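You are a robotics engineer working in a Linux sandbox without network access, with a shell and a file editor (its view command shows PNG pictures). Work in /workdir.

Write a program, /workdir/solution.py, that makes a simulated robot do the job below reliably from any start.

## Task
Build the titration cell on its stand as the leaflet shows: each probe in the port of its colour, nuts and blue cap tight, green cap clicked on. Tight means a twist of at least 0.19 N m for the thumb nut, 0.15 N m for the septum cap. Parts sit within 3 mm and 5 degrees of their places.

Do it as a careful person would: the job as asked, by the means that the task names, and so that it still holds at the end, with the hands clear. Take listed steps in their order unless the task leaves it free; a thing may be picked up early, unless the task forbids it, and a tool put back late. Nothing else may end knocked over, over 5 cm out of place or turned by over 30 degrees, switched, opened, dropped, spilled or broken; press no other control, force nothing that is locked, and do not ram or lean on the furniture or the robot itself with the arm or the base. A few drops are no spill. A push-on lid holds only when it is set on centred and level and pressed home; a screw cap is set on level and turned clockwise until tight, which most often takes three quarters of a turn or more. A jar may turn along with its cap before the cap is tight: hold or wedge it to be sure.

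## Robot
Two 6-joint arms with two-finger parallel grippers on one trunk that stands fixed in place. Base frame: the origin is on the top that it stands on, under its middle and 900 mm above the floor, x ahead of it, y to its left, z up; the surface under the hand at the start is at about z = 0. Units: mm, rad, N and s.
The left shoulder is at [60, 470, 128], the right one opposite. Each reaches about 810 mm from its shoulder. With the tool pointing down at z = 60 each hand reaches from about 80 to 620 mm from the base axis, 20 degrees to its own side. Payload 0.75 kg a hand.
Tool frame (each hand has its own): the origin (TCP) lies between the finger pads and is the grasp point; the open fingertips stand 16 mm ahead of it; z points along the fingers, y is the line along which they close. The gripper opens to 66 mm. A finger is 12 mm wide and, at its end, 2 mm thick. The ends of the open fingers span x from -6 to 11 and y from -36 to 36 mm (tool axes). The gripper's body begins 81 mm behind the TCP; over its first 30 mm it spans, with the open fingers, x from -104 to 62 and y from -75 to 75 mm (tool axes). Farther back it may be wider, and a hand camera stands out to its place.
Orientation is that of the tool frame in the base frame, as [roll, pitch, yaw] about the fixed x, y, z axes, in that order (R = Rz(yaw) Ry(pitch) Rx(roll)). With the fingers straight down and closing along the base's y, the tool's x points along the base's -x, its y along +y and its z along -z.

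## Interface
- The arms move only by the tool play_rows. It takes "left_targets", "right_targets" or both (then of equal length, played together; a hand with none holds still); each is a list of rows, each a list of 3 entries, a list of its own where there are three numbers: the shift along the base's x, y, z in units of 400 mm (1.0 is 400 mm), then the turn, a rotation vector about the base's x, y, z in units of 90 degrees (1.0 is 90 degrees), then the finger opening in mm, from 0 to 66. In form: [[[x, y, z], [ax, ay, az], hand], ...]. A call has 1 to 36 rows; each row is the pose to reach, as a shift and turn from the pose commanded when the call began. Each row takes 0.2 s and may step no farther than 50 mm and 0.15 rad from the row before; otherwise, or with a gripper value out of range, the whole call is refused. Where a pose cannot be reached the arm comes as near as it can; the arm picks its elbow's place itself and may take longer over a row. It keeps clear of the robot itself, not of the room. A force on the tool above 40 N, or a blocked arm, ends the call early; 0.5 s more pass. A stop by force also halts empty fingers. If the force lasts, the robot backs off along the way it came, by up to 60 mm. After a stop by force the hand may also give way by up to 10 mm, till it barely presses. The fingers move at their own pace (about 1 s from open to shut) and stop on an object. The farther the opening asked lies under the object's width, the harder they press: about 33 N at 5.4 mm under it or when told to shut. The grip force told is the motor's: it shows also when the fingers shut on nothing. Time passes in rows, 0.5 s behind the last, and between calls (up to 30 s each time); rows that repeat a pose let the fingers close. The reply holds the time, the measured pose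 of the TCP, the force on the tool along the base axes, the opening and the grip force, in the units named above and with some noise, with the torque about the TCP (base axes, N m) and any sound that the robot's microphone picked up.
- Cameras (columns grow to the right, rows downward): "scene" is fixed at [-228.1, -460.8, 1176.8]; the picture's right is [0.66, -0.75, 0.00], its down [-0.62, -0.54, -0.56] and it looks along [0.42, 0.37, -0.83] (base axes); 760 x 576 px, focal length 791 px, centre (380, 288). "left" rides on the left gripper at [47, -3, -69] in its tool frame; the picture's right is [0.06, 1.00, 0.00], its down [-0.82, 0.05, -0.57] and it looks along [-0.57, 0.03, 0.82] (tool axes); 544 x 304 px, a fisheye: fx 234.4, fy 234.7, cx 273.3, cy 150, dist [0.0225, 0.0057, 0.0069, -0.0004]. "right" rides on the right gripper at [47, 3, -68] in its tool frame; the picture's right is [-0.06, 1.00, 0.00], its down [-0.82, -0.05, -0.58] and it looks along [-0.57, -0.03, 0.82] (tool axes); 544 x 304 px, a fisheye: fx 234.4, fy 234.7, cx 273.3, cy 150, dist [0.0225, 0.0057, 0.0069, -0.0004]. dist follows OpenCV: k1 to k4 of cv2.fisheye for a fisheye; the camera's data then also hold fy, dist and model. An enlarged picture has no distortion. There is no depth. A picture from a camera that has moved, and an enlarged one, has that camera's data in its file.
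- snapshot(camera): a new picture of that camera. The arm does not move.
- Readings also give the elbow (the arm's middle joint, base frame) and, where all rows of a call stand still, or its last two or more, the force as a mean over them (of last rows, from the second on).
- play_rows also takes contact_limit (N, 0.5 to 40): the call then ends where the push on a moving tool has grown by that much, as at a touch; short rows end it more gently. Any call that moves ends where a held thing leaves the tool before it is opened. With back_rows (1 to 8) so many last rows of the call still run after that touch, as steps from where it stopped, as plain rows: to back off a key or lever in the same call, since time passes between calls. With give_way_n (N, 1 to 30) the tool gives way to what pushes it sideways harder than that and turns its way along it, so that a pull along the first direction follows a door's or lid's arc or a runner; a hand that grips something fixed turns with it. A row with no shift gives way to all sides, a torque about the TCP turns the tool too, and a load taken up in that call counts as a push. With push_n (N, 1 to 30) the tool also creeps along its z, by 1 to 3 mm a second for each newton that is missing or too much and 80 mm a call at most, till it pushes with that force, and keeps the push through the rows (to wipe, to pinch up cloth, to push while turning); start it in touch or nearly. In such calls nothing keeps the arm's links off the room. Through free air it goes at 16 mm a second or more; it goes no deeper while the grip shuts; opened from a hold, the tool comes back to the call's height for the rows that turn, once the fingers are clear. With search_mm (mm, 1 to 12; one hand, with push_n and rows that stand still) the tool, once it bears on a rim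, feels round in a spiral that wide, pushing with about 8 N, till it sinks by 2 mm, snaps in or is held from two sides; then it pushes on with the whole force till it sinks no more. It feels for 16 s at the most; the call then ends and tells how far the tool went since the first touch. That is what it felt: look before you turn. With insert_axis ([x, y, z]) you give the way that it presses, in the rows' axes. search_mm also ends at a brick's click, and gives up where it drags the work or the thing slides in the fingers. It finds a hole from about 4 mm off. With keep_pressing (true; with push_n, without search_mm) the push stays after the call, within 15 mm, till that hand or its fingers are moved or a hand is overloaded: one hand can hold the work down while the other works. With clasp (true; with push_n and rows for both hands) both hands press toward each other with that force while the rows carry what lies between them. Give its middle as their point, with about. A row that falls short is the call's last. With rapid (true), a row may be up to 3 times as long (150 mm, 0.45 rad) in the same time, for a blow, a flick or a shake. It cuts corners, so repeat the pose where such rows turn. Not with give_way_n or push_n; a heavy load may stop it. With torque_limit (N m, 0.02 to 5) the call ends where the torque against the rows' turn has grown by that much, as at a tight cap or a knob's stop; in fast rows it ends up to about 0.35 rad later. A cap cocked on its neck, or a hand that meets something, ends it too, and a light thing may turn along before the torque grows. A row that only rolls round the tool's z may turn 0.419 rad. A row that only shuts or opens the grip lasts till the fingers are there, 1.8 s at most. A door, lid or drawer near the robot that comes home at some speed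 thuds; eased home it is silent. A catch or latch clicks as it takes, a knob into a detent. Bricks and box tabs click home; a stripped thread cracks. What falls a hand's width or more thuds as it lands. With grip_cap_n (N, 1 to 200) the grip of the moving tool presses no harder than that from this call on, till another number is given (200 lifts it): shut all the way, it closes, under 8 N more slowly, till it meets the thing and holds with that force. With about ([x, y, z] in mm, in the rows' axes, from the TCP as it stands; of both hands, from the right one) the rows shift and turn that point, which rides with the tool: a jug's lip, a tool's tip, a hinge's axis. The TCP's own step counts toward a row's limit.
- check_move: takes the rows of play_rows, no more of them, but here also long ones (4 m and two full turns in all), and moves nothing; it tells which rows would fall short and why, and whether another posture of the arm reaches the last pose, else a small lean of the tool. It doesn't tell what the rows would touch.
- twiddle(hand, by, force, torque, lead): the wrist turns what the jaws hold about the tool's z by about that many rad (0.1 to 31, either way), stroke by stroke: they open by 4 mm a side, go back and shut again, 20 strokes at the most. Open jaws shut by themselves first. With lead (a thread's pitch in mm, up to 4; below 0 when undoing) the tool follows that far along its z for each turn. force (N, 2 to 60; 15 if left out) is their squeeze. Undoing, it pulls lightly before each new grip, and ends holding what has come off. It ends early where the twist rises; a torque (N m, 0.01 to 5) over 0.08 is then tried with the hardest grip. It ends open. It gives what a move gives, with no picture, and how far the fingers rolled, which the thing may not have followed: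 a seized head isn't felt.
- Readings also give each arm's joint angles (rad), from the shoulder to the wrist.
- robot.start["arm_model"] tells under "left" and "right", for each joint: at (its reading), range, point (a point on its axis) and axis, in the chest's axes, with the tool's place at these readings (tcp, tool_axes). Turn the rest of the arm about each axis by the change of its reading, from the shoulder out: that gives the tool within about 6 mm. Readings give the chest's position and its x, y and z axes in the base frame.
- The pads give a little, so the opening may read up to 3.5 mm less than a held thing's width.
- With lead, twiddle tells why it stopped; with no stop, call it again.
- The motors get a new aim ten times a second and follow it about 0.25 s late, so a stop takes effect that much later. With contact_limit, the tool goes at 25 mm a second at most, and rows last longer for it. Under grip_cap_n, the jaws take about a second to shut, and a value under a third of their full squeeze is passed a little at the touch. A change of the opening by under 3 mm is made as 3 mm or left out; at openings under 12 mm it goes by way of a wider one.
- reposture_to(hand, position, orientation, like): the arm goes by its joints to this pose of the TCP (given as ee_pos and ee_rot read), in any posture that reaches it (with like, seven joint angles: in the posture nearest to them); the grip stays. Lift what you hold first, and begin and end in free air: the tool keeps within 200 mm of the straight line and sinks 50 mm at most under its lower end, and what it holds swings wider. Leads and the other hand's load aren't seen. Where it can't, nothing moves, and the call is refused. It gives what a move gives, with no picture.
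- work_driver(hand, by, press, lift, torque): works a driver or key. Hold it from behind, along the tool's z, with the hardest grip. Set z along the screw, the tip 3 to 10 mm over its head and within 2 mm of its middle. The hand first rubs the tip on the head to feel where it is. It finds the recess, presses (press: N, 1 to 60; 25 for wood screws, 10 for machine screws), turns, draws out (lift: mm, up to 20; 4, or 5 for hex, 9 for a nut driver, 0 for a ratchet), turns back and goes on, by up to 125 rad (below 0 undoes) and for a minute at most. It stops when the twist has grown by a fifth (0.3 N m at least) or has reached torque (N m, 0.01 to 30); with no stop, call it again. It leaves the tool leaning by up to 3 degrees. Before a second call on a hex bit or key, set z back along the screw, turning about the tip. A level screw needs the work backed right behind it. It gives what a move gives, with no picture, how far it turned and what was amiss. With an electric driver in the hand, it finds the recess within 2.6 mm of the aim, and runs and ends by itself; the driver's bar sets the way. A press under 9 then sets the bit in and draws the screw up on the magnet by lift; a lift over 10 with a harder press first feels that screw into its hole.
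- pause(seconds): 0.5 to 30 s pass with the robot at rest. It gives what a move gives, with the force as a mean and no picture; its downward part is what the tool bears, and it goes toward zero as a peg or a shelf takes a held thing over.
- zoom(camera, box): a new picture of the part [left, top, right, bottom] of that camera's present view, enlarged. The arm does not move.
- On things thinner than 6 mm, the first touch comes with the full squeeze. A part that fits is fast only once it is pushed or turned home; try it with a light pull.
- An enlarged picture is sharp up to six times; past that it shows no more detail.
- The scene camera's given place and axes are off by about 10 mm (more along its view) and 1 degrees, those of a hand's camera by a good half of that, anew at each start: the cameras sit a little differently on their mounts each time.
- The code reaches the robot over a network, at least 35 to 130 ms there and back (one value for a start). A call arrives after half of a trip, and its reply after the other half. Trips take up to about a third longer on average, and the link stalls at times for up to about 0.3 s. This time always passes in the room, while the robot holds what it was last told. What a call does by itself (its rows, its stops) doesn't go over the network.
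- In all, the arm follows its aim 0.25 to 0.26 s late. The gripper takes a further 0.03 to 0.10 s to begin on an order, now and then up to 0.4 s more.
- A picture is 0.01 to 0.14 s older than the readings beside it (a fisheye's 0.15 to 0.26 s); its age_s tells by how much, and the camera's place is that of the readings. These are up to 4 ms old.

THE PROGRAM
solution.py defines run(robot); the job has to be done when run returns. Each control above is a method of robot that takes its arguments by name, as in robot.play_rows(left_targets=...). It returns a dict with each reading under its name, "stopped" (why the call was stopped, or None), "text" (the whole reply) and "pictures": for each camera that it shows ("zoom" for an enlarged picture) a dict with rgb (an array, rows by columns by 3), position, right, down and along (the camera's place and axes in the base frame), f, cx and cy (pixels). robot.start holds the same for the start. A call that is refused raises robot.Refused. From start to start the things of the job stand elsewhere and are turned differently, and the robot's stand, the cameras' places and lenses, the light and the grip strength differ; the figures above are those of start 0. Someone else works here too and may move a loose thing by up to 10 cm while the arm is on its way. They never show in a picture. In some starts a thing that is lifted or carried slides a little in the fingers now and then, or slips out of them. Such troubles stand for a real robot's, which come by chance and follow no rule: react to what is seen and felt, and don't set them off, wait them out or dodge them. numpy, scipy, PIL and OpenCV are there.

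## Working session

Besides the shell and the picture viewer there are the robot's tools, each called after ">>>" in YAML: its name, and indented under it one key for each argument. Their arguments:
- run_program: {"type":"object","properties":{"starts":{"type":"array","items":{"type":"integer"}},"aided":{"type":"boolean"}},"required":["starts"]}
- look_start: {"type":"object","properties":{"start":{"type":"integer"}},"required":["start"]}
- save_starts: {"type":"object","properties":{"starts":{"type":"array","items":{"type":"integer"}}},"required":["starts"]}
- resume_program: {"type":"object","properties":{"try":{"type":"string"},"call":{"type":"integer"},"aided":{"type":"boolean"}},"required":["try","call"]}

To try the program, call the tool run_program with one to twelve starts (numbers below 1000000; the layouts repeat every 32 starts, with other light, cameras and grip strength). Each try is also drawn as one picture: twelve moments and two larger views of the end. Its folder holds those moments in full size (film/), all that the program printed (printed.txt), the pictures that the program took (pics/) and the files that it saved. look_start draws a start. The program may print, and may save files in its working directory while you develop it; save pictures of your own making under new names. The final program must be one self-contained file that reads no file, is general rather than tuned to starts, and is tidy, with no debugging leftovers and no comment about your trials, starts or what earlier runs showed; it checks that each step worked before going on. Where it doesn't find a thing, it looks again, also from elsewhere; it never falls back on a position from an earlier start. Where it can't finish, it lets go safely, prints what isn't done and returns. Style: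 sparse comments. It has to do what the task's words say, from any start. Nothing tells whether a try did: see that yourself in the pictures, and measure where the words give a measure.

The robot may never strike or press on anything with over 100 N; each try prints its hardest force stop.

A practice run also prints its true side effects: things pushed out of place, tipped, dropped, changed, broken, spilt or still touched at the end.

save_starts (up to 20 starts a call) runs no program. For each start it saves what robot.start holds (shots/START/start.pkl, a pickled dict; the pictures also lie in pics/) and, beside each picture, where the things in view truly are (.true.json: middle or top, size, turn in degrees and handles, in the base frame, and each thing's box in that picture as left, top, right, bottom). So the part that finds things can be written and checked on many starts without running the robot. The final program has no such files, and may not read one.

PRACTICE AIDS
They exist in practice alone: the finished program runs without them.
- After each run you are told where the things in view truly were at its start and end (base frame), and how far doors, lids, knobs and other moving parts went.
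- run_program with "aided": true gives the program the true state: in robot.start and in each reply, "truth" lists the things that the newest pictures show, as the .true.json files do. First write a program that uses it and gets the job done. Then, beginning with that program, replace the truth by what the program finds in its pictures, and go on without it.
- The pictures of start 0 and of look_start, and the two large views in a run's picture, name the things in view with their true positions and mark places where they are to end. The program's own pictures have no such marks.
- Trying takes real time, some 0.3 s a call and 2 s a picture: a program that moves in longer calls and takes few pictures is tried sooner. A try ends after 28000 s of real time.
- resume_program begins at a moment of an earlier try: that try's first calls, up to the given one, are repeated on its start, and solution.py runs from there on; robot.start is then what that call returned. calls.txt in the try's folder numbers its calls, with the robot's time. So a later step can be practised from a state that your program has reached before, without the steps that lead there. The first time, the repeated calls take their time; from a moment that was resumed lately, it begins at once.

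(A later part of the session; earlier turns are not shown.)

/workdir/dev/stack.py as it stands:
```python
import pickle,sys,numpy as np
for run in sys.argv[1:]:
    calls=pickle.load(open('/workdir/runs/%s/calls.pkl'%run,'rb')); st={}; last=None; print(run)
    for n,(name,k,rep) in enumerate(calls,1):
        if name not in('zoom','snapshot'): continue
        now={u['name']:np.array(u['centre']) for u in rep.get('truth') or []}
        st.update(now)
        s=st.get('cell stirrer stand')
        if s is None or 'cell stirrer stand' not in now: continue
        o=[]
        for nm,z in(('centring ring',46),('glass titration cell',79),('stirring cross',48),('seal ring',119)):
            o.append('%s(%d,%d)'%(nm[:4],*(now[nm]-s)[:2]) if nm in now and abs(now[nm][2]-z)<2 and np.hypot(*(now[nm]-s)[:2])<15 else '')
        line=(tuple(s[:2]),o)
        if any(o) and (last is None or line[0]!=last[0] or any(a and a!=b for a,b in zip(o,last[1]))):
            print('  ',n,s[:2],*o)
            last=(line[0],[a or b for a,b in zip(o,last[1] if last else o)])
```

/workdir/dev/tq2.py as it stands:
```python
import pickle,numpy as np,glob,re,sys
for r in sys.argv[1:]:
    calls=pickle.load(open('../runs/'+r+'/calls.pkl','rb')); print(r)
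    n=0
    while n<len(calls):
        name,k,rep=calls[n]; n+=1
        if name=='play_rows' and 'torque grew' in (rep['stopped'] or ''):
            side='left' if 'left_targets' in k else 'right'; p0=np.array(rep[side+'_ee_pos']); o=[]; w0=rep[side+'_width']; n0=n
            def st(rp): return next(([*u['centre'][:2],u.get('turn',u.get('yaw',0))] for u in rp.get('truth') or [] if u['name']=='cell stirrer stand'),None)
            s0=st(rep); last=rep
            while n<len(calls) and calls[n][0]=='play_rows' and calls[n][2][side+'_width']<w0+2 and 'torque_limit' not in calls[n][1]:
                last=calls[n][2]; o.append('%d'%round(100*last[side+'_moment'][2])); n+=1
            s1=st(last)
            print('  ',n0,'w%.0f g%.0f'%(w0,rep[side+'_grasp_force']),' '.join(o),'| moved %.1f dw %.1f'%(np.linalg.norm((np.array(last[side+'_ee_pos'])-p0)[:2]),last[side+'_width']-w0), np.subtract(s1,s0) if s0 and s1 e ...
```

>>> run_program:
  starts: [37,42,11,47,50,2,8,16,19,35,49,46]
  aided: true

```text
start 37: the program ran to its end; ended at 1412 s after 781 calls; force stops 0; side effects: none; picture: runs/036_start37/film.png
truly, at the start (base frame, mm): cell stirrer stand middle [293.0, 146.0, 77.0], turned -87.0 degrees; centring ring middle [280.0, 344.0, 8.0], turned -81.0 degrees; glass titration cell middle [123.0, 221.0, 41.0], turned -66.0 degrees; seal ring middle [250.0, 463.0, 6.0], turned 99.0 degrees; cell head middle [470.0, 571.0, 16.0], turned -36.0 degrees; rubber septum middle [117.0, 48.0, 7.0], turned -113.0 degrees; drying tube middle [420.0, -70.0, 101.0], turned -90.0 degrees; platinum electrode middle [420.0, -170.0, 67.0], turned -90.0 degrees; dosing tip middle [420.0, -120.0, 63.0], turned -90.0 degrees; drain tube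 middle [420.0, -20.0, 63.0], turned -90.0 degrees; thumb nut middle [601.0, -118.0, 9.0], turned 89.0 degrees; thumb nut middle [463.0, -63.0, 9.0], turned 113.0 degrees; thumb nut middle [377.0, -198.0, 13.0], turned -93.0 degrees; septum cap middle [309.0, -289.0, 11.0], turned -33.0 degrees; vent cap middle [450.0, 162.0, 10.0], turned 99.0 degrees; probe holder middle [340.0, -95.0, 37.0], turned -90.0 degrees
truly, at the end (base frame, mm): cell stirrer stand middle [292.0, 145.0, 77.0], turned -86.0 degrees; centring ring middle [292.0, 145.0, 46.0], turned -121.0 degrees; glass titration cell middle [293.0, 144.0, 79.0], turned -53.0 degrees; stirring cross middle [294.0, 143.0, 48.0], turned -114.0 degrees; seal ring middle [293.0, 144.0, 119.0], turned 64.0 degrees; cell head middle [304.0, 146.0, 141.0], turned -86.0 degrees; rubber septum middle [291.0, 146.0, 157.0], turned -45.0 degrees; drying tube middle [311.0, 168.0, 166.0], turned -85.0 degrees; platinum electrode middle [314.0, 126.0, 132.0], turned -70.0 degrees; dosing tip middle [269.0, 165.0, 128.0], turned -96.0 degrees; drain tube middle [272.0, 123.0, 128.0], turned -149.0 degrees; thumb nut middle [263.0, 86.0, 147.0], turned 10.0 degrees; thumb nut middle [357.0, 150.0, 148.0], turned -109.0 degrees; thumb nut middle [254.0, 200.0, 148.0], turned 69.0 degrees; septum cap middle [291.0, 145.0, 156.0], turned 125.0 degrees; vent cap middle [311.0, 168.0, 207.0], turned 105.0 degrees
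The cell is built.
calls 781 cpu 44 real 2871

start 42: the program ran to its end; ended at 1149 s after 641 calls; force stops 0; side effects: none; picture: runs/036_start42/film.png
truly, at the start (base frame, mm): cell stirrer stand middle [305.0, -50.0, 77.0], turned -90.0 degrees; centring ring middle [473.0, -88.0, 8.0], turned -63.0 degrees; glass titration cell middle [206.0, 121.0, 41.0], turned -41.0 degrees; stirring cross middle [158.0, -129.0, 6.0], turned -146.0 degrees; seal ring middle [174.0, 321.0, 6.0], turned 56.0 degrees; cell head middle [416.0, 334.0, 16.0], turned 90.0 degrees; rubber septum middle [412.0, 144.0, 7.0], turned -44.0 degrees; drying tube middle [410.0, -284.0, 101.0], turned -85.0 degrees; platinum electrode middle [419.0, -383.0, 67.0], turned -85.0 degrees; dosing tip middle [414.0, -334.0, 63.0], turned -85.0 degrees; drain tube middle [405.0, -234.0, 63.0], turned -85.0 degrees; thumb nut middle [494.0, -287.0, 9.0], turned -180.0 degrees; thumb nut middle [548.0, -351.0, 9.0], turned 174.0 degrees; thumb nut middle [239.0, -297.0, 13.0], turned 32.0 degrees; septum cap middle [141.0, -213.0, 11.0], turned -35.0 degrees; vent cap middle [362.0, -394.0, 14.0], turned 82.0 degrees
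truly, at the end (base frame, mm): cell stirrer stand middle [305.0, -51.0, 77.0], turned -91.0 degrees; centring ring middle [305.0, -51.0, 46.0], turned -42.0 degrees; glass titration cell middle [304.0, -51.0, 79.0], turned -44.0 degrees; stirring cross middle [305.0, -52.0, 48.0], turned -150.0 degrees; seal ring middle [305.0, -52.0, 119.0], turned 29.0 degrees; cell head middle [318.0, -51.0, 141.0], turned -91.0 degrees; rubber septum middle [305.0, -51.0, 157.0], turned -61.0 degrees; drying tube middle [327.0, -30.0, 166.0], turned -47.0 degrees; platinum electrode middle [327.0, -73.0, 132.0], turned 13.0 degrees; dosing tip middle [285.0, -30.0, 128.0], turned 17.0 degrees; drain tube middle [284.0, -72.0, 128.0], turned -61.0 degrees; thumb nut middle [371.0, -52.0, 148.0], turned -146.0 degrees; thumb nut middle [272.0, -108.0, 147.0], turned 70.0 degrees; thumb nut middle [273.0, 7.0, 148.0], turned 127.0 degrees; septum cap middle [306.0, -51.0, 156.0], turned -98.0 degrees; vent cap middle [327.0, -30.0, 207.0], turned 124.0 degrees
The cell is built.
calls 641 cpu 30 real 2558

start 11: the program ran to its end; ended at 1470 s after 854 calls; force stops 0; side effects: none; picture: runs/036_start11/film.png
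truly, at the start (base frame, mm): cell stirrer stand middle [182.0, 206.0, 77.0], turned -92.0 degrees; centring ring middle [222.0, 445.0, 8.0], turned 9.0 degrees; glass titration cell middle [363.0, 233.0, 41.0], turned 21.0 degrees; stirring cross middle [109.0, 62.0, 6.0], turned 124.0 degrees; seal ring middle [158.0, 601.0, 6.0], turned 90.0 degrees; cell head middle [432.0, 601.0, 16.0], turned -148.0 degrees; rubber septum middle [454.0, -141.0, 7.0], turned -138.0 degrees; drying tube middle [382.0, -8.0, 101.0], turned -91.0 degrees; platinum electrode middle [381.0, -108.0, 67.0], turned -91.0 degrees; dosing tip middle [381.0, -58.0, 63.0], turned -91.0 degrees; drain tube middle [383.0, 42.0, 63.0], turned -91.0 degrees; thumb nut middle [234.0, 84.0, 13.0], turned 79.0 degrees; thumb nut middle [240.0, -231.0, 9.0], turned -123.0 degrees; thumb nut middle [55.0, -82.0, 9.0], turned -84.0 degrees; septum cap middle [119.0, -142.0, 11.0], turned -170.0 degrees; vent cap middle [452.0, -190.0, 10.0], turned -32.0 degrees
truly, at the end (base frame, mm): cell stirrer stand middle [252.0, 217.0, 77.0], turned -89.0 degrees; centring ring middle [253.0, 218.0, 46.0], turned -18.0 degrees; glass titration cell middle [254.0, 218.0, 79.0], turned 16.0 degrees; stirring cross middle [252.0, 218.0, 48.0], turned -21.0 degrees; cell head middle [264.0, 217.0, 141.0], turned -89.0 degrees; rubber septum middle [252.0, 217.0, 157.0], turned -77.0 degrees; drying tube middle [272.0, 239.0, 166.0], turned -76.0 degrees; platinum electrode middle [274.0, 196.0, 132.0], turned -78.0 degrees; dosing tip middle [230.0, 238.0, 128.0], turned -61.0 degrees; drain tube middle [231.0, 196.0, 128.0], turned -12.0 degrees; thumb nut middle [318.0, 219.0, 148.0], turned 156.0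 degrees; thumb nut middle [220.0, 160.0, 147.0], turned 7.0 degrees; septum cap middle [252.0, 217.0, 156.0], turned -101.0 degrees; vent cap middle [272.0, 238.0, 207.0], turned 12.0 degrees
The cell is built.
calls 854 cpu 42 real 3274

start 47: the program ran to its end; ended at 1759 s after 969 calls; force stops 0; side effects: none; picture: runs/036_start47/film.png
truly, at the start (base frame, mm): cell stirrer stand middle [730.0, -148.0, 77.0], turned -104.0 degrees; centring ring middle [428.0, -310.0, 8.0], turned -75.0 degrees; glass titration cell middle [390.0, -163.0, 41.0], turned 54.0 degrees; stirring cross middle [621.0, 217.0, 9.0], turned 142.0 degrees; seal ring middle [677.0, -441.0, 6.0], turned -108.0 degrees; cell head middle [470.0, -523.0, 16.0], turned -146.0 degrees; rubber septum middle [583.0, -138.0, 7.0], turned -115.0 degrees; drying tube middle [416.0, 117.0, 101.0], turned 87.0 degrees; platinum electrode middle [421.0, 217.0, 67.0], turned 87.0 degrees; dosing tip middle [418.0, 167.0, 63.0], turned 87.0 degrees; drain tube middle [414.0, 67.0, 63.0], turned 87.0 degrees; thumb nut middle [556.0, 342.0, 9.0], turned 84.0 degrees; thumb nut middle [505.0, 253.0, 13.0], turned -43.0 degrees; thumb nut middle [656.0, 125.0, 9.0], turned -2.0 degrees; septum cap middle [471.0, 153.0, 15.0], turned 5.0 degrees; vent cap middle [448.0, 335.0, 10.0], turned 79.0 degrees
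truly, at the end (base frame, mm): cell stirrer stand middle [485.0, -270.0, 77.0], turned -128.0 degrees; centring ring middle [486.0, -271.0, 46.0], turned -101.0 degrees; glass titration cell middle [487.0, -272.0, 79.0], turned 35.0 degrees; stirring cross middle [486.0, -271.0, 48.0], turned 51.0 degrees; cell head middle [495.0, -278.0, 141.0], turned -128.0 degrees; drying tube middle [515.0, -267.0, 166.0], turned 53.0 degrees; platinum electrode middle [488.0, -300.0, 132.0], turned 67.0 degrees; dosing tip middle [481.0, -240.0, 128.0], turned -27.0 degrees; drain tube middle [456.0, -274.0, 128.0], turned 55.0 degrees; thumb nut middle [424.0, -295.0, 147.0], turned -113.0 degrees; thumb nut middle [495.0, -205.0, 147.0], turned 150.0 degrees; thumb nut middle [537.0, -311.0, 148.0], turned -38.0 degrees; septum cap middle [485.0, -270.0, 156.0], turned 71.0 degrees; vent cap middle [515.0, -266.0, 207.0], turned 125.0 degrees
The cell is built.
calls 969 cpu 52 real 3602

start 50: the program ran to its end; ended at 1311 s after 743 calls; force stops 0; side effects: none; picture: runs/036_start50/film.png
truly, at the start (base frame, mm): cell stirrer stand middle [220.0, 151.0, 77.0], turned -93.0 degrees; centring ring middle [419.0, 231.0, 8.0], turned 74.0 degrees; glass titration cell middle [268.0, 328.0, 41.0], turned 58.0 degrees; stirring cross middle [19.0, -86.0, 6.0], turned 88.0 degrees; seal ring middle [234.0, 527.0, 6.0], turned -9.0 degrees; cell head middle [528.0, 464.0, 16.0], turned -136.0 degrees; rubber septum middle [448.0, -16.0, 7.0], turned 140.0 degrees; drying tube middle [370.0, -70.0, 101.0], turned -90.0 degrees; platinum electrode middle [370.0, -170.0, 67.0], turned -90.0 degrees; dosing tip middle [370.0, -120.0, 63.0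], turned -90.0 degrees; drain tube middle [370.0, -20.0, 63.0], turned -90.0 degrees; thumb nut middle [402.0, 124.0, 9.0], turned -10.0 degrees; thumb nut middle [98.0, -72.0, 9.0], turned -58.0 degrees; thumb nut middle [101.0, -205.0, 9.0], turned 151.0 degrees; septum cap middle [304.0, -143.0, 15.0], turned -116.0 degrees; vent cap middle [238.0, -192.0, 14.0], turned -27.0 degrees
truly, at the end (base frame, mm): cell stirrer stand middle [220.0, 151.0, 77.0], turned -92.0 degrees; centring ring middle [220.0, 152.0, 46.0], turned 37.0 degrees; glass titration cell middle [220.0, 150.0, 79.0], turned 34.0 degrees; stirring cross middle [218.0, 149.0, 48.0], turned 177.0 degrees; seal ring middle [220.0, 150.0, 119.0], turned -71.0 degrees; cell head middle [233.0, 151.0, 141.0], turned -92.0 degrees; rubber septum middle [220.0, 151.0, 157.0], turned 171.0 degrees; drying tube middle [242.0, 171.0, 166.0], turned -93.0 degrees; platinum electrode middle [241.0, 129.0, 132.0], turned -46.0 degrees; dosing tip middle [200.0, 173.0, 128.0], turned -103.0 degrees; drain tube middle [198.0, 131.0, 128.0], turned -169.0 degrees; thumb nut middle [286.0, 149.0, 148.0], turned 52.0 degrees; thumb nut middle [189.0, 210.0, 148.0], turned 62.0 degrees; thumb nut middle [185.0, 95.0, 147.0], turned -103.0 degrees; septum cap middle [220.0, 151.0, 156.0], turned -148.0 degrees; vent cap middle [242.0, 171.0, 207.0], turned 2.0 degrees
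The cell is built.
calls 743 cpu 34 real 2885

start 2: the program ran to its end; ended at 1276 s after 696 calls; force stops 0; side effects: none; picture: runs/036_start2/film.png
truly, at the start (base frame, mm): cell stirrer stand middle [263.0, 71.0, 77.0], turned -101.0 degrees; centring ring middle [406.0, 256.0, 8.0], turned -82.0 degrees; glass titration cell middle [117.0, 260.0, 41.0], turned -178.0 degrees; stirring cross middle [480.0, -227.0, 6.0], turned -135.0 degrees; seal ring middle [252.0, 351.0, 6.0], turned -123.0 degrees; cell head middle [437.0, 438.0, 16.0], turned 10.0 degrees; rubber septum middle [191.0, -193.0, 7.0], turned 87.0 degrees; drying tube middle [420.0, -170.0, 101.0], turned -90.0 degrees; platinum electrode middle [420.0, -270.0, 67.0], turned -90.0 degrees; dosing tip middle [420.0, -220.0, 63.0], turned -90.0 degrees; drain tube middle [420.0, -120.0, 63.0], turned -90.0 degrees; thumb nut middle [492.0, -7.0, 9.0], turned -108.0 degrees; thumb nut middle [263.0, -347.0, 9.0], turned 21.0 degrees; thumb nut middle [173.0, -67.0, 9.0], turned 134.0 degrees; septum cap middle [494.0, 59.0, 11.0], turned 76.0 degrees; vent cap middle [316.0, -79.0, 14.0], turned 53.0 degrees
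truly, at the end (base frame, mm): cell stirrer stand middle [264.0, 74.0, 77.0], turned -96.0 degrees; centring ring middle [265.0, 74.0, 46.0], turned -121.0 degrees; glass titration cell middle [265.0, 73.0, 79.0], turned 178.0 degrees; seal ring middle [265.0, 74.0, 119.0], turned -143.0 degrees; cell head middle [276.0, 73.0, 141.0], turned -96.0 degrees; rubber septum middle [264.0, 74.0, 157.0], turned -56.0 degrees; drying tube middle [287.0, 93.0, 166.0], turned -66.0 degrees; platinum electrode middle [283.0, 50.0, 132.0], turned -33.0 degrees; dosing tip middle [245.0, 97.0, 128.0], turned -16.0 degrees; drain tube middle [240.0, 55.0, 128.0], turned -66.0 degrees; thumb nut middle [330.0, 68.0, 148.0], turned -84.0 degrees; thumb nut middle [225.0, 21.0, 147.0], turned -84.0 degrees; thumb nut middle [237.0, 135.0, 148.0], turned 106.0 degrees; septum cap middle [264.0, 74.0, 156.0], turned 37.0 degrees; vent cap middle [287.0, 93.0, 207.0], turned 15.0 degrees
The cell is built.
calls 696 cpu 33 real 2732

start 8: the program ran to its end; ended at 1338 s after 744 calls; force stops 0; side effects: none; picture: runs/036_start8/film.png
truly, at the start (base frame, mm): cell stirrer stand middle [180.0, 132.0, 77.0], turned 87.0 degrees; centring ring middle [466.0, 238.0, 8.0], turned -153.0 degrees; glass titration cell middle [275.0, 350.0, 41.0], turned -100.0 degrees; stirring cross middle [355.0, 181.0, 6.0], turned -124.0 degrees; seal ring middle [219.0, 502.0, 6.0], turned 140.0 degrees; cell head middle [444.0, 431.0, 16.0], turned -50.0 degrees; rubber septum middle [281.0, 256.0, 7.0], turned -135.0 degrees; drying tube middle [420.0, -70.0, 101.0], turned -90.0 degrees; platinum electrode middle [420.0, -170.0, 67.0], turned -90.0 degrees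; dosing tip middle [420.0, -120.0, 63.0], turned -90.0 degrees; drain tube middle [420.0, -20.0, 63.0], turned -90.0 degrees; thumb nut middle [284.0, -9.0, 13.0], turned -112.0 degrees; thumb nut middle [184.0, -71.0, 9.0], turned -78.0 degrees; thumb nut middle [251.0, -263.0, 9.0], turned -109.0 degrees; septum cap middle [499.0, 60.0, 11.0], turned -3.0 degrees; vent cap middle [540.0, -72.0, 10.0], turned 133.0 degrees
truly, at the end (base frame, mm): cell stirrer stand middle [227.0, 199.0, 77.0], turned 85.0 degrees; centring ring middle [227.0, 198.0, 46.0], turned -132.0 degrees; glass titration cell middle [227.0, 197.0, 79.0], turned -119.0 degrees; stirring cross middle [227.0, 198.0, 48.0], turned -156.0 degrees; seal ring middle [227.0, 198.0, 119.0], turned 76.0 degrees; cell head middle [215.0, 200.0, 141.0], turned 85.0 degrees; rubber septum middle [226.0, 199.0, 157.0], turned 98.0 degrees; drying tube middle [204.0, 180.0, 166.0], turned -92.0 degrees; platinum electrode middle [208.0, 223.0, 132.0], turned -96.0 degrees; dosing tip middle [246.0, 176.0, 128.0], turned -50.0 degrees; drain tube middle [250.0, 219.0, 128.0], turned -157.0 degrees; thumb nut middle [161.0, 205.0, 148.0], turned -78.0 degrees; thumb nut middle [255.0, 139.0, 148.0], turned 32.0 degrees; thumb nut middle [265.0, 252.0, 147.0], turned -144.0 degrees; septum cap middle [227.0, 199.0, 156.0], turned -51.0 degrees; vent cap middle [204.0, 180.0, 207.0], turned 163.0 degrees
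The cell is built.
calls 744 cpu 35 real 2940

start 16: the program ran to its end; ended at 1364 s after 775 calls; force stops 0; side effects: none; picture: runs/036_start16/film.png
truly, at the start (base frame, mm): cell stirrer stand middle [255.0, 161.0, 77.0], turned 11.0 degrees; centring ring middle [438.0, 244.0, 8.0], turned 121.0 degrees; glass titration cell middle [70.0, 235.0, 41.0], turned -102.0 degrees; stirring cross middle [293.0, -264.0, 6.0], turned 160.0 degrees; seal ring middle [232.0, 458.0, 6.0], turned -85.0 degrees; cell head middle [447.0, 546.0, 16.0], turned -36.0 degrees; rubber septum middle [487.0, 138.0, 7.0], turned -157.0 degrees; drying tube middle [379.0, -62.0, 101.0], turned -91.0 degrees; platinum electrode middle [377.0, -162.0, 67.0], turned -91.0 degrees; dosing tip middle [378.0, -112.0, 63.0], turned -91.0 degrees; drain tube middle [380.0, -12.0, 63.0], turned -91.0 degrees; thumb nut middle [490.0, 87.0, 9.0], turned 165.0 degrees; thumb nut middle [507.0, -48.0, 9.0], turned -34.0 degrees; thumb nut middle [234.0, 7.0, 13.0], turned -136.0 degrees; septum cap middle [211.0, -106.0, 15.0], turned 63.0 degrees; vent cap middle [200.0, -58.0, 14.0], turned -177.0 degrees
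truly, at the end (base frame, mm): cell stirrer stand middle [255.0, 161.0, 77.0], turned 11.0 degrees; centring ring middle [255.0, 161.0, 46.0], turned 68.0 degrees; glass titration cell middle [254.0, 162.0, 79.0], turned -46.0 degrees; stirring cross middle [253.0, 163.0, 48.0], turned -50.0 degrees; seal ring middle [254.0, 161.0, 119.0], turned -158.0 degrees; cell head middle [253.0, 173.0, 141.0], turned 11.0 degrees; rubber septum middle [255.0, 161.0, 157.0], turned -178.0 degrees; drying tube middle [231.0, 178.0, 166.0], turned -93.0 degrees; platinum electrode middle [272.0, 187.0, 132.0], turned -172.0 degrees; dosing tip middle [238.0, 136.0, 128.0], turned -35.0 degrees; drain tube middle [280.0, 144.0, 128.0], turned -80.0 degrees; thumb nut middle [205.0, 118.0, 148.0], turned -134.0 degrees; thumb nut middle [317.0, 139.0, 147.0], turned 168.0 degrees; thumb nut middle [242.0, 226.0, 148.0], turned -52.0 degrees; septum cap middle [255.0, 161.0, 156.0], turned 81.0 degrees; vent cap middle [231.0, 178.0, 207.0], turned -150.0 degrees
The cell is built.
calls 775 cpu 40 real 3228

start 19: the program ran to its end; ended at 1239 s after 700 calls; force stops 0; side effects: none; picture: runs/036_start19/film.png
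truly, at the start (base frame, mm): cell stirrer stand middle [201.0, -23.0, 77.0], turned -108.0 degrees; centring ring middle [438.0, 129.0, 8.0], turned 100.0 degrees; glass titration cell middle [183.0, 157.0, 41.0], turned 68.0 degrees; stirring cross middle [506.0, -256.0, 6.0], turned -8.0 degrees; seal ring middle [171.0, 338.0, 6.0], turned 25.0 degrees; cell head middle [353.0, 340.0, 16.0], turned -80.0 degrees; rubber septum middle [384.0, -208.0, 11.0], turned 117.0 degrees; drying tube middle [428.0, -254.0, 101.0], turned -88.0 degrees; platinum electrode middle [431.0, -354.0, 67.0], turned -88.0 degrees; dosing tip middle [429.0, -304.0, 63.0], turned -88.0 degrees; drain tube middle [426.0, -204.0, 63.0], turned -88.0 degrees; thumb nut middle [566.0, -423.0, 9.0], turned 23.0 degrees; thumb nut middle [107.0, -166.0, 9.0], turned -65.0 degrees; thumb nut middle [442.0, -160.0, 13.0], turned 90.0 degrees; septum cap middle [328.0, -410.0, 14.0], turned 134.0 degrees; vent cap middle [55.0, -293.0, 10.0], turned -63.0 degrees
truly, at the end (base frame, mm): cell stirrer stand middle [241.0, -41.0, 77.0], turned -112.0 degrees; centring ring middle [241.0, -40.0, 46.0], turned 57.0 degrees; glass titration cell middle [241.0, -41.0, 79.0], turned -57.0 degrees; stirring cross middle [241.0, -40.0, 48.0], turned -175.0 degrees; seal ring middle [241.0, -41.0, 119.0], turned 29.0 degrees; cell head middle [253.0, -46.0, 141.0], turned -113.0 degrees; rubber septum middle [241.0, -41.0, 157.0], turned -173.0 degrees; drying tube middle [269.0, -30.0, 166.0], turned -53.0 degrees; platinum electrode middle [253.0, -69.0, 132.0], turned -7.0 degrees; dosing tip middle [230.0, -14.0, 128.0], turned -5.0 degrees; drain tube middle [214.0, -52.0, 128.0], turned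 -82.0 degrees; thumb nut middle [189.0, -81.0, 147.0], turned -98.0 degrees; thumb nut middle [302.0, -66.0, 148.0], turned -103.0 degrees; thumb nut middle [233.0, 24.0, 148.0], turned -46.0 degrees; septum cap middle [241.0, -41.0, 156.0], turned -85.0 degrees; vent cap middle [269.0, -30.0, 207.0], turned 135.0 degrees
The cell is built.
calls 700 cpu 40 real 2695

start 35: the program ran to its end; ended at 1517 s after 892 calls; force stops 0; side effects: none; picture: runs/036_start35/film.png
truly, at the start (base frame, mm): cell stirrer stand middle [709.0, -124.0, 77.0], turned -100.0 degrees; centring ring middle [390.0, -239.0, 8.0], turned -123.0 degrees; glass titration cell middle [736.0, -301.0, 41.0], turned -177.0 degrees; stirring cross middle [487.0, -179.0, 6.0], turned -105.0 degrees; seal ring middle [583.0, -406.0, 6.0], turned 101.0 degrees; cell head middle [418.0, -394.0, 16.0], turned 174.0 degrees; rubber septum middle [539.0, 89.0, 11.0], turned -127.0 degrees; drying tube middle [483.0, 142.0, 101.0], turned 83.0 degrees; platinum electrode middle [495.0, 241.0, 67.0], turned 83.0 degrees; dosing tip middle [489.0, 192.0, 63.0], turned 83.0 degrees; drain tube middle [476.0, 92.0, 63.0], turned 83.0 degrees; thumb nut middle [553.0, -113.0, 9.0], turned 96.0 degrees; thumb nut middle [377.0, 204.0, 9.0], turned -38.0 degrees; thumb nut middle [461.0, -50.0, 9.0], turned 37.0 degrees; septum cap middle [392.0, -33.0, 11.0], turned 78.0 degrees; vent cap middle [396.0, -109.0, 10.0], turned 50.0 degrees
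truly, at the end (base frame, mm): cell stirrer stand middle [491.0, -386.0, 77.0], turned -104.0 degrees; centring ring middle [492.0, -387.0, 46.0], turned -124.0 degrees; glass titration cell middle [493.0, -387.0, 79.0], turned -9.0 degrees; stirring cross middle [493.0, -386.0, 48.0], turned 164.0 degrees; cell head middle [503.0, -389.0, 141.0], turned -104.0 degrees; drying tube middle [516.0, -371.0, 166.0], turned 47.0 degrees; platinum electrode middle [506.0, -412.0, 132.0], turned 129.0 degrees; dosing tip middle [476.0, -360.0, 128.0], turned 31.0 degrees; drain tube middle [465.0, -402.0, 128.0], turned 47.0 degrees; thumb nut middle [555.0, -402.0, 148.0], turned 68.0 degrees; thumb nut middle [445.0, -433.0, 147.0], turned 104.0 degrees; thumb nut middle [473.0, -322.0, 148.0], turned 25.0 degrees; septum cap middle [491.0, -386.0, 156.0], turned 35.0 degrees; vent cap middle [516.0, -371.0, 207.0], turned 21.0 degrees
The cell is built.
calls 892 cpu 51 real 3161

start 49: the program ran to its end; ended at 1658 s after 941 calls; force stops 0; side effects: none; picture: runs/036_start49/film.png
truly, at the start (base frame, mm): cell stirrer stand middle [646.0, 14.0, 77.0], turned 2.0 degrees; centring ring middle [390.0, -155.0, 8.0], turned -38.0 degrees; glass titration cell middle [724.0, -181.0, 41.0], turned 43.0 degrees; stirring cross middle [397.0, -1.0, 6.0], turned 56.0 degrees; seal ring middle [692.0, -382.0, 6.0], turned -107.0 degrees; cell head middle [406.0, -414.0, 16.0], turned -41.0 degrees; rubber septum middle [534.0, 336.0, 11.0], turned 38.0 degrees; drying tube middle [430.0, 220.0, 101.0], turned 90.0 degrees; platinum electrode middle [430.0, 320.0, 67.0], turned 90.0 degrees; dosing tip middle [430.0, 270.0, 63.0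], turned 90.0 degrees; drain tube middle [430.0, 170.0, 63.0], turned 90.0 degrees; thumb nut middle [221.0, 225.0, 9.0], turned 45.0 degrees; thumb nut middle [459.0, -11.0, 9.0], turned -65.0 degrees; thumb nut middle [511.0, 125.0, 13.0], turned -103.0 degrees; septum cap middle [568.0, 472.0, 11.0], turned -162.0 degrees; vent cap middle [315.0, 326.0, 10.0], turned -88.0 degrees
truly, at the end (base frame, mm): cell stirrer stand middle [416.0, -210.0, 77.0], turned 20.0 degrees; centring ring middle [417.0, -209.0, 46.0], turned -36.0 degrees; glass titration cell middle [418.0, -209.0, 79.0], turned 166.0 degrees; stirring cross middle [417.0, -210.0, 48.0], turned -10.0 degrees; seal ring middle [417.0, -209.0, 119.0], turned -88.0 degrees; cell head middle [412.0, -198.0, 141.0], turned 20.0 degrees; rubber septum middle [416.0, -209.0, 157.0], turned 1.0 degrees; drying tube middle [389.0, -197.0, 166.0], turned 65.0 degrees; platinum electrode middle [429.0, -183.0, 132.0], turned 80.0 degrees; dosing tip middle [404.0, -237.0, 128.0], turned 35.0 degrees; drain tube middle [444.0, -223.0, 128.0], turned 161.0 degrees; thumb nut middle [481.0, -221.0, 147.0], turned -98.0 degrees; thumb nut middle [394.0, -148.0, 148.0], turned -33.0 degrees; thumb nut middle [374.0, -260.0, 148.0], turned -67.0 degrees; septum cap middle [416.0, -210.0, 156.0], turned 97.0 degrees; vent cap middle [389.0, -197.0, 207.0], turned 24.0 degrees
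The cell is built.
calls 941 cpu 51 real 3535

start 46: the program ran to its end; ended at 1284 s after 731 calls; force stops 0; side effects: none; picture: runs/036_start46/film.png
truly, at the start (base frame, mm): cell stirrer stand middle [321.0, 176.0, 77.0], turned -68.0 degrees; centring ring middle [437.0, 347.0, 8.0], turned -90.0 degrees; glass titration cell middle [101.0, 228.0, 41.0], turned 155.0 degrees; stirring cross middle [505.0, -5.0, 6.0], turned -17.0 degrees; seal ring middle [251.0, 469.0, 6.0], turned 71.0 degrees; cell head middle [425.0, 501.0, 16.0], turned -101.0 degrees; rubber septum middle [507.0, -217.0, 7.0], turned -33.0 degrees; drying tube middle [420.0, -70.0, 101.0], turned -90.0 degrees; platinum electrode middle [420.0, -170.0, 67.0], turned -90.0 degrees; dosing tip middle [420.0, -120.0, 63.0], turned -90.0 degrees; drain tube middle [420.0, -20.0, 63.0], turned -90.0 degrees; thumb nut middle [460.0, 76.0, 9.0], turned -7.0 degrees; thumb nut middle [410.0, 41.0, 9.0], turned 175.0 degrees; thumb nut middle [195.0, -128.0, 9.0], turned 3.0 degrees; septum cap middle [174.0, 7.0, 11.0], turned 161.0 degrees; vent cap middle [403.0, -263.0, 10.0], turned -137.0 degrees
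truly, at the end (base frame, mm): cell stirrer stand middle [320.0, 178.0, 77.0], turned -68.0 degrees; centring ring middle [321.0, 176.0, 46.0], turned -113.0 degrees; glass titration cell middle [321.0, 175.0, 79.0], turned -157.0 degrees; stirring cross middle [321.0, 175.0, 48.0], turned -8.0 degrees; seal ring middle [321.0, 176.0, 119.0], turned 49.0 degrees; cell head middle [332.0, 182.0, 141.0], turned -68.0 degrees; drying tube middle [332.0, 205.0, 166.0], turned -83.0 degrees; platinum electrode middle [348.0, 166.0, 132.0], turned -68.0 degrees; dosing tip middle [293.0, 190.0, 128.0], turned -54.0 degrees; drain tube middle [309.0, 150.0, 128.0], turned -146.0 degrees; thumb nut middle [382.0, 202.0, 148.0], turned 57.0 degrees; thumb nut middle [268.0, 218.0, 148.0], turned -114.0 degrees; thumb nut middle [311.0, 112.0, 147.0], turned -66.0 degrees; septum cap middle [320.0, 178.0, 156.0], turned -162.0 degrees; vent cap middle [332.0, 205.0, 207.0], turned -56.0 degrees
The cell is built.
calls 731 cpu 38 real 2708
```

```bash
cd /workdir; R=$(ls runs | grep ^036_); python dev/stack.py $R; cd dev; python tq2.py $R | cut -c1-220
```

```text
036_start11
   98 [252. 216.] cent(-1,1)   
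   124 [252. 216.] cent(0,1) glas(-1,1)  
   172 [252. 216.] cent(0,-1) glas(1,-1) stir(2,0) 
   199 [252. 216.] cent(0,-1) glas(0,-2) stir(-2,-1) 
   227 [252. 216.] cent(-1,0) glas(-1,-1) stir(-3,-1) 
   239 [252. 216.] cent(-1,0) glas(-2,1) stir(-3,1) 
   251 [252. 216.] cent(0,1) glas(1,1) stir(-1,2) seal(1,2)
   275 [252. 216.] cent(0,1) glas(1,1) stir(-1,1) seal(0,0)
   356 [252. 217.] cent(1,1) glas(1,1) stir(0,1) 
   384 [252. 218.] cent(1,0) glas(1,0) stir(0,0) 
   422 [252. 218.] cent(1,0) glas(1,0) stir(0,0) seal(1,-1)
   455 [252. 217.] cent(1,1) glas(1,1) stir(0,1) seal(1,0)
   514 [252. 217.] cent(1,1) glas(1,1) stir(0,1) seal(1,-1)
   541 [252. 217.] cent(1,1) glas(1,1) stir(0,1) seal(1,0)
   567 [252. 217.] cent(1,1) glas(2,1) stir(0,1) 
036_start16
   64 [255. 161.] cent(0,0)   
   88 [255. 161.] cent(1,-1) glas(2,0)  
   136 [255. 161.] cent(1,0) glas(2,0) stir(0,2) 
   159 [255. 161.] cent(0,0) glas(0,1) stir(-2,2) 
   184 [255. 161.] cent(0,0) glas(-1,1) stir(-2,2) seal(-1,0)
   413 [255. 161.] cent(0,0) glas(0,1) stir(-2,2) seal(-1,0)
   442 [255. 161.] cent(0,0) glas(-1,1) stir(-2,2) seal(-1,0)
   472 [255. 161.] cent(0,0) glas(-1,1) stir(-2,2) seal(-1,1)
   513 [255. 161.] cent(0,0) glas(-1,1) stir(-2,2) seal(-1,0)
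036_start19
   79 [242. -42.] cent(0,0)   
   108 [242. -42.] cent(-1,0) glas(-2,0)  
   161 [242. -42.] cent(0,0) glas(-1,1) stir(-1,1) 
   187 [242. -42.] cent(0,0) glas(-1,0) stir(-1,1) seal(-1,0)
   242 [242. -43.] cent(0,1) glas(-1,1) stir(-1,2) seal(-1,1)
   278 [242. -43.] cent(0,1) glas(-1,1) stir(-1,1) seal(0,1)
   353 [242. -42.] cent(-1,1) glas(-1,1) stir(-1,1) seal(-1,1)
   411 [241. -41.] cent(0,1) glas(0,1) stir(0,1) seal(0,1)
   430 [241. -41.] cent(0,1) glas(-1,0) stir(0,1) seal(0,0)
   458 [241. -41.] cent(0,1) glas(0,0) stir(0,1) seal(0,0)
036_start2
   61 [263.  71.] cent(0,1)   
   84 [263.  71.] cent(-1,1) glas(-1,2)  
   135 [263.  71.] cent(0,0) glas(0,0) stir(1,-1) 
   156 [263.  71.] cent(0,0) glas(1,0) stir(1,-1) seal(1,1)
   219 [263.  72.] cent(0,0) glas(1,-1) stir(1,-1) seal(1,0)
   255 [264.  73.] cent(0,0) glas(1,0) stir(2,-1) seal(2,1)
   290 [262.  72.] cent(1,-1) glas(1,-1) stir(2,-2) seal(2,0)
   409 [262.  72.] cent(1,-1) glas(1,-1) stir(1,-2) seal(1,-1)
   466 [262.  72.] cent(1,-1) glas(1,-1) stir(2,-2) seal(2,0)
   571 [264.  75.] cent(1,-1) glas(1,-2) stir(1,-2) seal(1,-1)
   620 [264.  74.] cent(1,0) glas(1,-1) stir(1,-1) seal(1,0)
036_start35
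   192 [ 492. -386.] cent(1,-1)   
   215 [ 492. -386.] cent(-1,0) glas(-1,-1)  
   240 [ 492. -386.] cent(1,-1) glas(2,-2) stir(2,-1) 
   264 [ 492. -386.] cent(1,-1) glas(1,-1) stir(2,-1) seal(1,-1)
   292 [ 492. -386.] cent(1,-1) glas(1,-2) stir(2,-1) seal(1,-1)
   346 [ 492. -387.] cent(1,0) glas(1,-1) stir(2,0) seal(1,0)
   405 [ 491. -386.] cent(1,0) glas(1,-1) stir(2,0) seal(1,0)
   495 [ 491. -386.] cent(0,0) glas(1,-1) stir(1,0) seal(0,0)
   516 [ 491. -386.] cent(0,0) glas(1,-1) stir(2,0) seal(0,-1)
   547 [ 491. -386.] cent(1,-1) glas(1,-1) stir(2,0) seal(1,-1)
   583 [ 491. -386.] cent(1,-1) glas(2,-1) stir(2,0) seal(1,0)
036_start37
   67 [293. 146.] cent(-1,0)   
   95 [293. 146.] cent(-1,1) glas(0,1)  
   163 [293. 146.] cent(0,0) glas(1,-1) stir(2,-2) 
   185 [293. 146.] cent(0,0) glas(1,-1) stir(2,-2) seal(1,-1)
   302 [293. 147.] cent(0,-1) glas(1,-2) stir(2,-2) seal(1,-1)
   335 [292. 146.] cent(0,0) glas(1,-1) stir(2,-2) seal(2,-1)
   403 [292. 146.] cent(0,-1) glas(1,-1) stir(2,-2) seal(1,-1)
   439 [292. 145.] cent(0,0) glas(1,-1) stir(2,-2) seal(1,-1)
036_start42
   65 [305. -50.] cent(1,-1)   
   94 [305. -50.] cent(1,0) glas(2,-1)  
   123 [305. -50.] cent(0,0) glas(-1,1) stir(-1,0) 
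   150 [305. -50.] cent(0,0) glas(-1,0) stir(-1,-1) seal(-1,-1)
   229 [305. -51.] cent(0,0) glas(-1,0) stir(-1,-1) seal(-1,0)
   363 [305. -51.] cent(0,0) glas(-1,0) stir(-1,-1) seal(-1,-1)
   418 [306. -51.] cent(-1,0) glas(-1,0) stir(-1,-1) seal(-1,-1)
   435 [305. -51.] cent(0,0) glas(0,0) stir(0,-1) seal(0,-1)
   461 [305. -51.] cent(0,0) glas(-1,0) stir(0,-1) seal(0,-1)
036_start46
   63 [321. 176.] cent(-1,0)   
   86 [321. 176.] cent(0,0) glas(1,0)  
   128 [321. 176.] cent(0,-1) glas(1,-2) stir(1,-3) 
   151 [321. 176.] cent(0,-1) glas(1,-2) stir(0,-3) seal(0,-1)
   173 [321. 176.] cent(0,-1) glas(1,-2) stir(0,-2) seal(0,-1)
   232 [321. 177.] cent(0,-1) glas(1,-2) stir(1,-2) seal(1,-1)
   259 [321. 177.] cent(0,-1) glas(1,-2) stir(0,-2) seal(0,-1)
   295 [321. 178.] cent(0,-2) glas(1,-3) stir(0,-3) seal(0,-2)
   318 [321. 178.] cent(0,-2) glas(0,-3) stir(0,-3) seal(0,-1)
   354 [320. 178.] cent(0,-1) glas(1,-2) stir(1,-3) seal(1,-1)
   375 [320. 178.] cent(1,-2) glas(1,-3) stir(1,-3) seal(1,-2)
036_start47
   174 [ 486. -268.] cent(0,0)   
   209 [ 486. -268.] cent(-1,0) glas(-1,1)  
   245 [ 486. -268.] cent(0,-1) glas(1,-2) stir(0,-1) 
   296 [ 486. -268.] cent(0,-1) glas(1,-1) stir(0,-1) seal(0,0)
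   410 [ 486. -270.] cent(0,-1) glas(1,-1) stir(0,-1) seal(0,0)
   488 [ 486. -270.] cent(0,-1) glas(1,-2) stir(0,-1) seal(0,0)
   539 [ 485. -270.] cent(1,-1) glas(2,-2) stir(1,-1) 
   575 [ 485. -270.] cent(1,-1) glas(2,-2) stir(1,-1) seal(1,0)
   596 [ 485. -270.] cent(1,-1) glas(2,-2) stir(1,-1) seal(1,-1)
   653 [ 485. -270.] cent(1,-1) glas(2,-2) stir(1,-1) seal(1,0)
036_start49
   149 [ 419. -208.] cent(0,-1)   
   199 [ 419. -208.] cent(0,-1) glas(-1,-1)  
   244 [ 419. -208.] cent(1,0) glas(2,0) stir(2,1) 
   266 [ 419. -208.] cent(1,-1) glas(2,0) stir(1,-1) 
   287 [ 419. -208.] cent(1,-1) glas(2,0) stir(0,-1) seal(1,0)
   364 [ 418. -208.] cent(0,0) glas(1,0) stir(0,0) seal(0,0)
   444 [ 417. -209.] cent(0,0) glas(1,0) stir(0,-1) seal(0,0)
   528 [ 416. -210.] cent(1,0) glas(2,0) stir(1,0) seal(1,0)
   553 [ 416. -210.] cent(1,0) glas(2,1) stir(1,0) seal(2,1)
   614 [ 416. -210.] cent(1,1) glas(2,1) stir(1,0) seal(2,1)
   742 [ 416. -210.] cent(1,1) glas(2,1) stir(1,0) seal(1,1)
036_start50
   62 [220. 151.] cent(1,-1)   
   85 [220. 151.] cent(0,0) glas(-1,1)  
   139 [220. 151.] cent(1,-1) glas(2,-1) stir(1,-3) 
   154 [220. 151.] cent(1,0) glas(4,-1) stir(1,-2) 
   165 [220. 151.] cent(1,0) glas(0,0) stir(-2,-2) seal(-1,-2)
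   174 [220. 151.] cent(0,0) glas(-1,0) stir(-2,-1) 
   187 [220. 151.] cent(0,0) glas(0,0) stir(-2,-2) 
   214 [220. 151.] cent(0,0) glas(0,-1) stir(-2,-2) seal(0,0)
   238 [220. 151.] cent(0,0) glas(0,-1) stir(-2,-2) seal(0,-1)
   293 [221. 151.] cent(0,1) glas(-1,0) stir(-2,-2) seal(0,0)
   318 [221. 152.] cent(0,0) glas(-1,-1) stir(-2,-3) seal(0,-1)
   446 [220. 151.] cent(0,1) glas(0,-1) stir(-2,-2) seal(0,-1)
   508 [220. 151.] cent(0,1) glas(0,-1) stir(-2,-2) seal(1,-1)
   524 [220. 151.] cent(0,1) glas(0,-1) stir(-2,-2) seal(0,-1)
   573 [220. 151.] cent(0,1) glas(0,-1) stir(-2,-2) seal(0,0)
   589 [220. 151.] cent(0,1) glas(0,-1) stir(-2,-2) seal(0,-1)
036_start8
   103 [228. 196.] cent(0,0)   
   126 [228. 196.] cent(0,0) glas(-1,-1)  
   148 [228. 196.] cent(0,0) glas(0,-1) stir(0,-1) 
   169 [228. 196.] cent(0,0) glas(0,-1) stir(0,-1) seal(0,-1)
   231 [228. 196.] cent(0,0) glas(0,-1) stir(0,0) seal(0,-1)
   267 [228. 197.] cent(0,-1) glas(0,-2) stir(0,-1) seal(0,-1)
   289 [228. 197.] cent(0,-1) glas(0,-2) stir(0,-1) seal(0,-2)
   325 [228. 197.] cent(0,-1) glas(-1,-2) stir(0,-1) seal(0,-1)
   374 [228. 197.] cent(0,-1) glas(-1,-1) stir(0,-1) seal(0,-1)
   410 [227. 198.] cent(0,-1) glas(0,-2) stir(0,-1) seal(0,-2)
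   431 [227. 198.] cent(0,-1) glas(0,-1) stir(0,-1) seal(0,-1)
   461 [227. 198.] cent(0,0) glas(0,-1) stir(0,-1) seal(0,-1)
   488 [227. 198.] cent(0,0) glas(0,-1) stir(0,0) seal(0,-1)
   585 [227. 199.] cent(0,-1) glas(0,-2) stir(0,-1) seal(0,-1)
036_start11
   506 w23 g31 26 27 30 30 | moved 0.2 dw 0.0 [0. 0. 0.]
   524 w25 g31 14 16 20 23 17 25 23 26 30 26 30 | moved 0.5 dw 0.0 [0. 0. 0.]
   549 w24 g31 16 18 21 20 14 17 19 20 23 27 29 26 25 26 35 | moved 1.9 dw 0.0 [0. 0. 0.]
   578 w24 g31 5 1 1 | moved 0.6 dw -0.9 [0. 0. 0.]
   582 w23 g31 24 30 52 | moved 0.0 dw 0.2 [0. 0. 0.]
   691 w30 g31 18 19 7 23 27 32 | moved 0.8 dw -0.8 [0. 0. 0.]
036_start16
   400 w25 g33 21 18 19 11 24 27 23 27 30 39 | moved 0.3 dw -1.7 [0. 0. 0.]
   424 w24 g33 16 14 21 18 18 17 20 25 17 24 26 27 27 27 29 | moved 1.8 dw -0.5 [0. 0. 0.]
   452 w25 g33 16 18 14 19 18 18 19 23 22 20 23 20 25 27 26 29 31 | moved 0.4 dw 0.0 [0. 0. 0.]
   482 w23 g33 10 43 | moved 0.1 dw 0.1 [0. 0. 0.]
   623 w29 g34 28 37 | moved 0.4 dw 0.0 [0. 0. 0.]
036_start19
   423 w24 g32 22 27 34 33 | moved 0.1 dw 0.0 [0. 0. 0.]
   441 w23 g33 14 18 17 21 21 23 18 25 24 26 27 25 28 29 | moved 0.4 dw 0.0 [0. 0. 0.]
   468 w23 g33 22 24 20 20 25 23 20 23 27 30 27 27 | moved 2.0 dw 0.0 [0. 0. 0.]
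   493 w24 g33 39 47 | moved 0.4 dw 0.0 [0. 0. 0.]
   575 w29 g33 19 48 | moved 0.2 dw 0.0 [0. 0. 0.]
036_start2
   402 w24 g33 22 28 25 34 | moved 0.3 dw 0.0 [0. 0. 0.]
   426 w24 g33 14 22 26 24 25 23 27 22 33 | moved 0.2 dw 0.0 [0. 0. 0.]
   450 w24 g33 18 17 16 18 16 21 21 21 22 26 29 30 30 | moved 2.0 dw 0.0 [0. 0. 0.]
   476 w23 g33 19 35 48 | moved 0.1 dw 0.0 [0. 0. 0.]
   566 w30 g33 18 46 | moved 0.0 dw 0.0 [0. 0. 0.]
036_start35
   507 w24 g31 20 24 29 23 30 32 | moved 0.3 dw 0.0 [0. 0. 0.]
   527 w25 g31 19 19 20 20 24 22 22 16 15 22 21 25 27 26 24 28 32 | moved 1.2 dw -1.9 [0. 0. 0.]
   558 w25 g31 13 11 14 19 18 12 20 20 21 18 28 20 19 22 18 20 24 24 21 29 28 31 | moved 0.7 dw 0.0 [0. 0. 0.]
   593 w24 g31 36 51 | moved 0.3 dw 0.3 [0. 0. 0.]
   702 w29 g31 18 30 31 | moved 0.2 dw 0.0 [0. 0. 0.]
036_start37
   451 w23 g24 28 26 32 32 | moved 0.1 dw 0.0 [0. 0. 0.]
   469 w24 g24 13 14 18 21 19 24 22 24 23 25 30 27 29 | moved 2.4 dw 0.0 [0. 0. 0.]
   496 w23 g24 15 12 13 15 20 17 18 18 23 17 18 20 21 26 18 23 25 28 29 33 | moved 0.2 dw 0.0 [0. 0. 0.]
   529 w23 g24 19 25 33 30 20 13 1 | moved 7.4 dw -3.6 [0. 0. 0.]
   550 w23 g25 19 37 40 | moved 0.3 dw 0.8 [0. 0. 0.]
   642 w29 g24 21 34 | moved 0.0 dw 0.0 [0. 0. 0.]
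036_start42
   356 w23 g33 27 30 29 33 | moved 0.1 dw 0.0 [0. 0. 0.]
   374 w24 g33 21 15 22 17 24 23 23 25 29 29 30 | moved 0.7 dw 0.0 [0. 0. 0.]
   398 w25 g33 15 13 16 17 18 20 21 15 20 25 23 26 27 22 27 25 27 | moved 1.4 dw 0.0 [0. 0. 0.]
   429 w25 g33 24 37 32 | moved 0.3 dw 0.0 [-1.  0.  0.]
   517 w29 g33 17 33 48 | moved 0.1 dw -0.4 [0. 0. 0.]
036_start46
   367 w25 g28 21 21 26 35 31 | moved 0.1 dw 0.0 [0. 0. 0.]
   386 w23 g28 18 19 21 20 24 21 28 23 25 26 27 27 | moved 0.1 dw 0.0 [0. 0. 0.]
   411 w24 g28 17 18 18 20 24 25 24 18 29 22 28 24 28 | moved 0.4 dw 0.0 [0. 0. 0.]
   437 w23 g28 15 36 40 | moved 0.4 dw 0.2 [0. 0. 0.]
   549 w29 g28 25 45 | moved 0.2 dw 0.0 [0. 0. 0.]
036_start47
   587 w23 g33 13 20 28 29 29 32 | moved 0.4 dw 0.0 [0. 0. 0.]
   607 w23 g33 21 23 21 26 32 26 27 | moved 0.3 dw 0.0 [0. 0. 0.]
   629 w24 g33 18 16 22 16 17 13 21 21 22 -2 1 | moved 0.1 dw 0.0 [0. 0. 0.]
   641 w25 g33 8 27 17 11 4 5 | moved 0.8 dw -1.6 [0. 0. 0.]
   648 w23 g33 17 50 | moved 0.0 dw 0.0 [0. 0. 0.]
   664 w23 g32 42 | moved 0.0 dw 0.0 [0. 0. 0.]
   773 w29 g33 16 35 | moved 0.3 dw 0.0 [0. 0. 0.]
036_start49
   541 w24 g33 17 20 27 23 22 17 31 30 31 | moved 1.1 dw -1.3 [0. 0. 0.]
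   564 w25 g34 11 15 18 17 16 17 23 18 18 13 25 22 24 27 24 26 29 28 | moved 0.6 dw -1.7 [0. 0. 0.]
   596 w23 g33 18 13 14 15 18 16 18 22 22 26 26 26 27 25 27 | moved 1.4 dw -0.2 [0. 0. 0.]
   624 w24 g33 22 57 | moved 0.1 dw 0.0 [0. 0. 0.]
   754 w29 g33 2 42 | moved 0.2 dw 0.0 [0. 0. 0.]
036_start50
   437 w23 g30 19 25 23 27 28 31 | moved 1.0 dw 0.0 [0. 0. 0.]
   459 w23 g30 17 18 18 19 19 21 24 28 26 24 22 23 24 27 | moved 2.6 dw 0.0 [0. 0. 0.]
   487 w24 g30 9 16 10 16 15 17 21 20 18 20 24 21 26 26 23 28 27 28 | moved 3.0 dw 0.0 [0. 0. 0.]
   519 w24 g30 32 44 | moved 0.1 dw 0.0 [0. 0. 0.]
   603 w29 g30 34 | moved 0.0 dw 0.0 [0. 0. 0.]
036_start8
   422 w23 g33 18 21 27 30 28 32 | moved 0.4 dw 0.0 [0. 0. 0.]
   442 w25 g33 13 20 17 23 20 21 28 17 -1 19 22 22 25 29 26 29 | moved 1.7 dw -1.6 [0. 0. 0.]
   471 w25 g33 14 10 16 22 18 19 18 18 21 16 6 30 29 34 | moved 1.2 dw -1.6 [0. 0. 0.]
   498 w23 g33 7 43 | moved 0.0 dw 0.0 [0. 0. 0.]
   580 w29 g33 16 48 | moved 0.1 dw 0.0 [0. 0. 0.]
```

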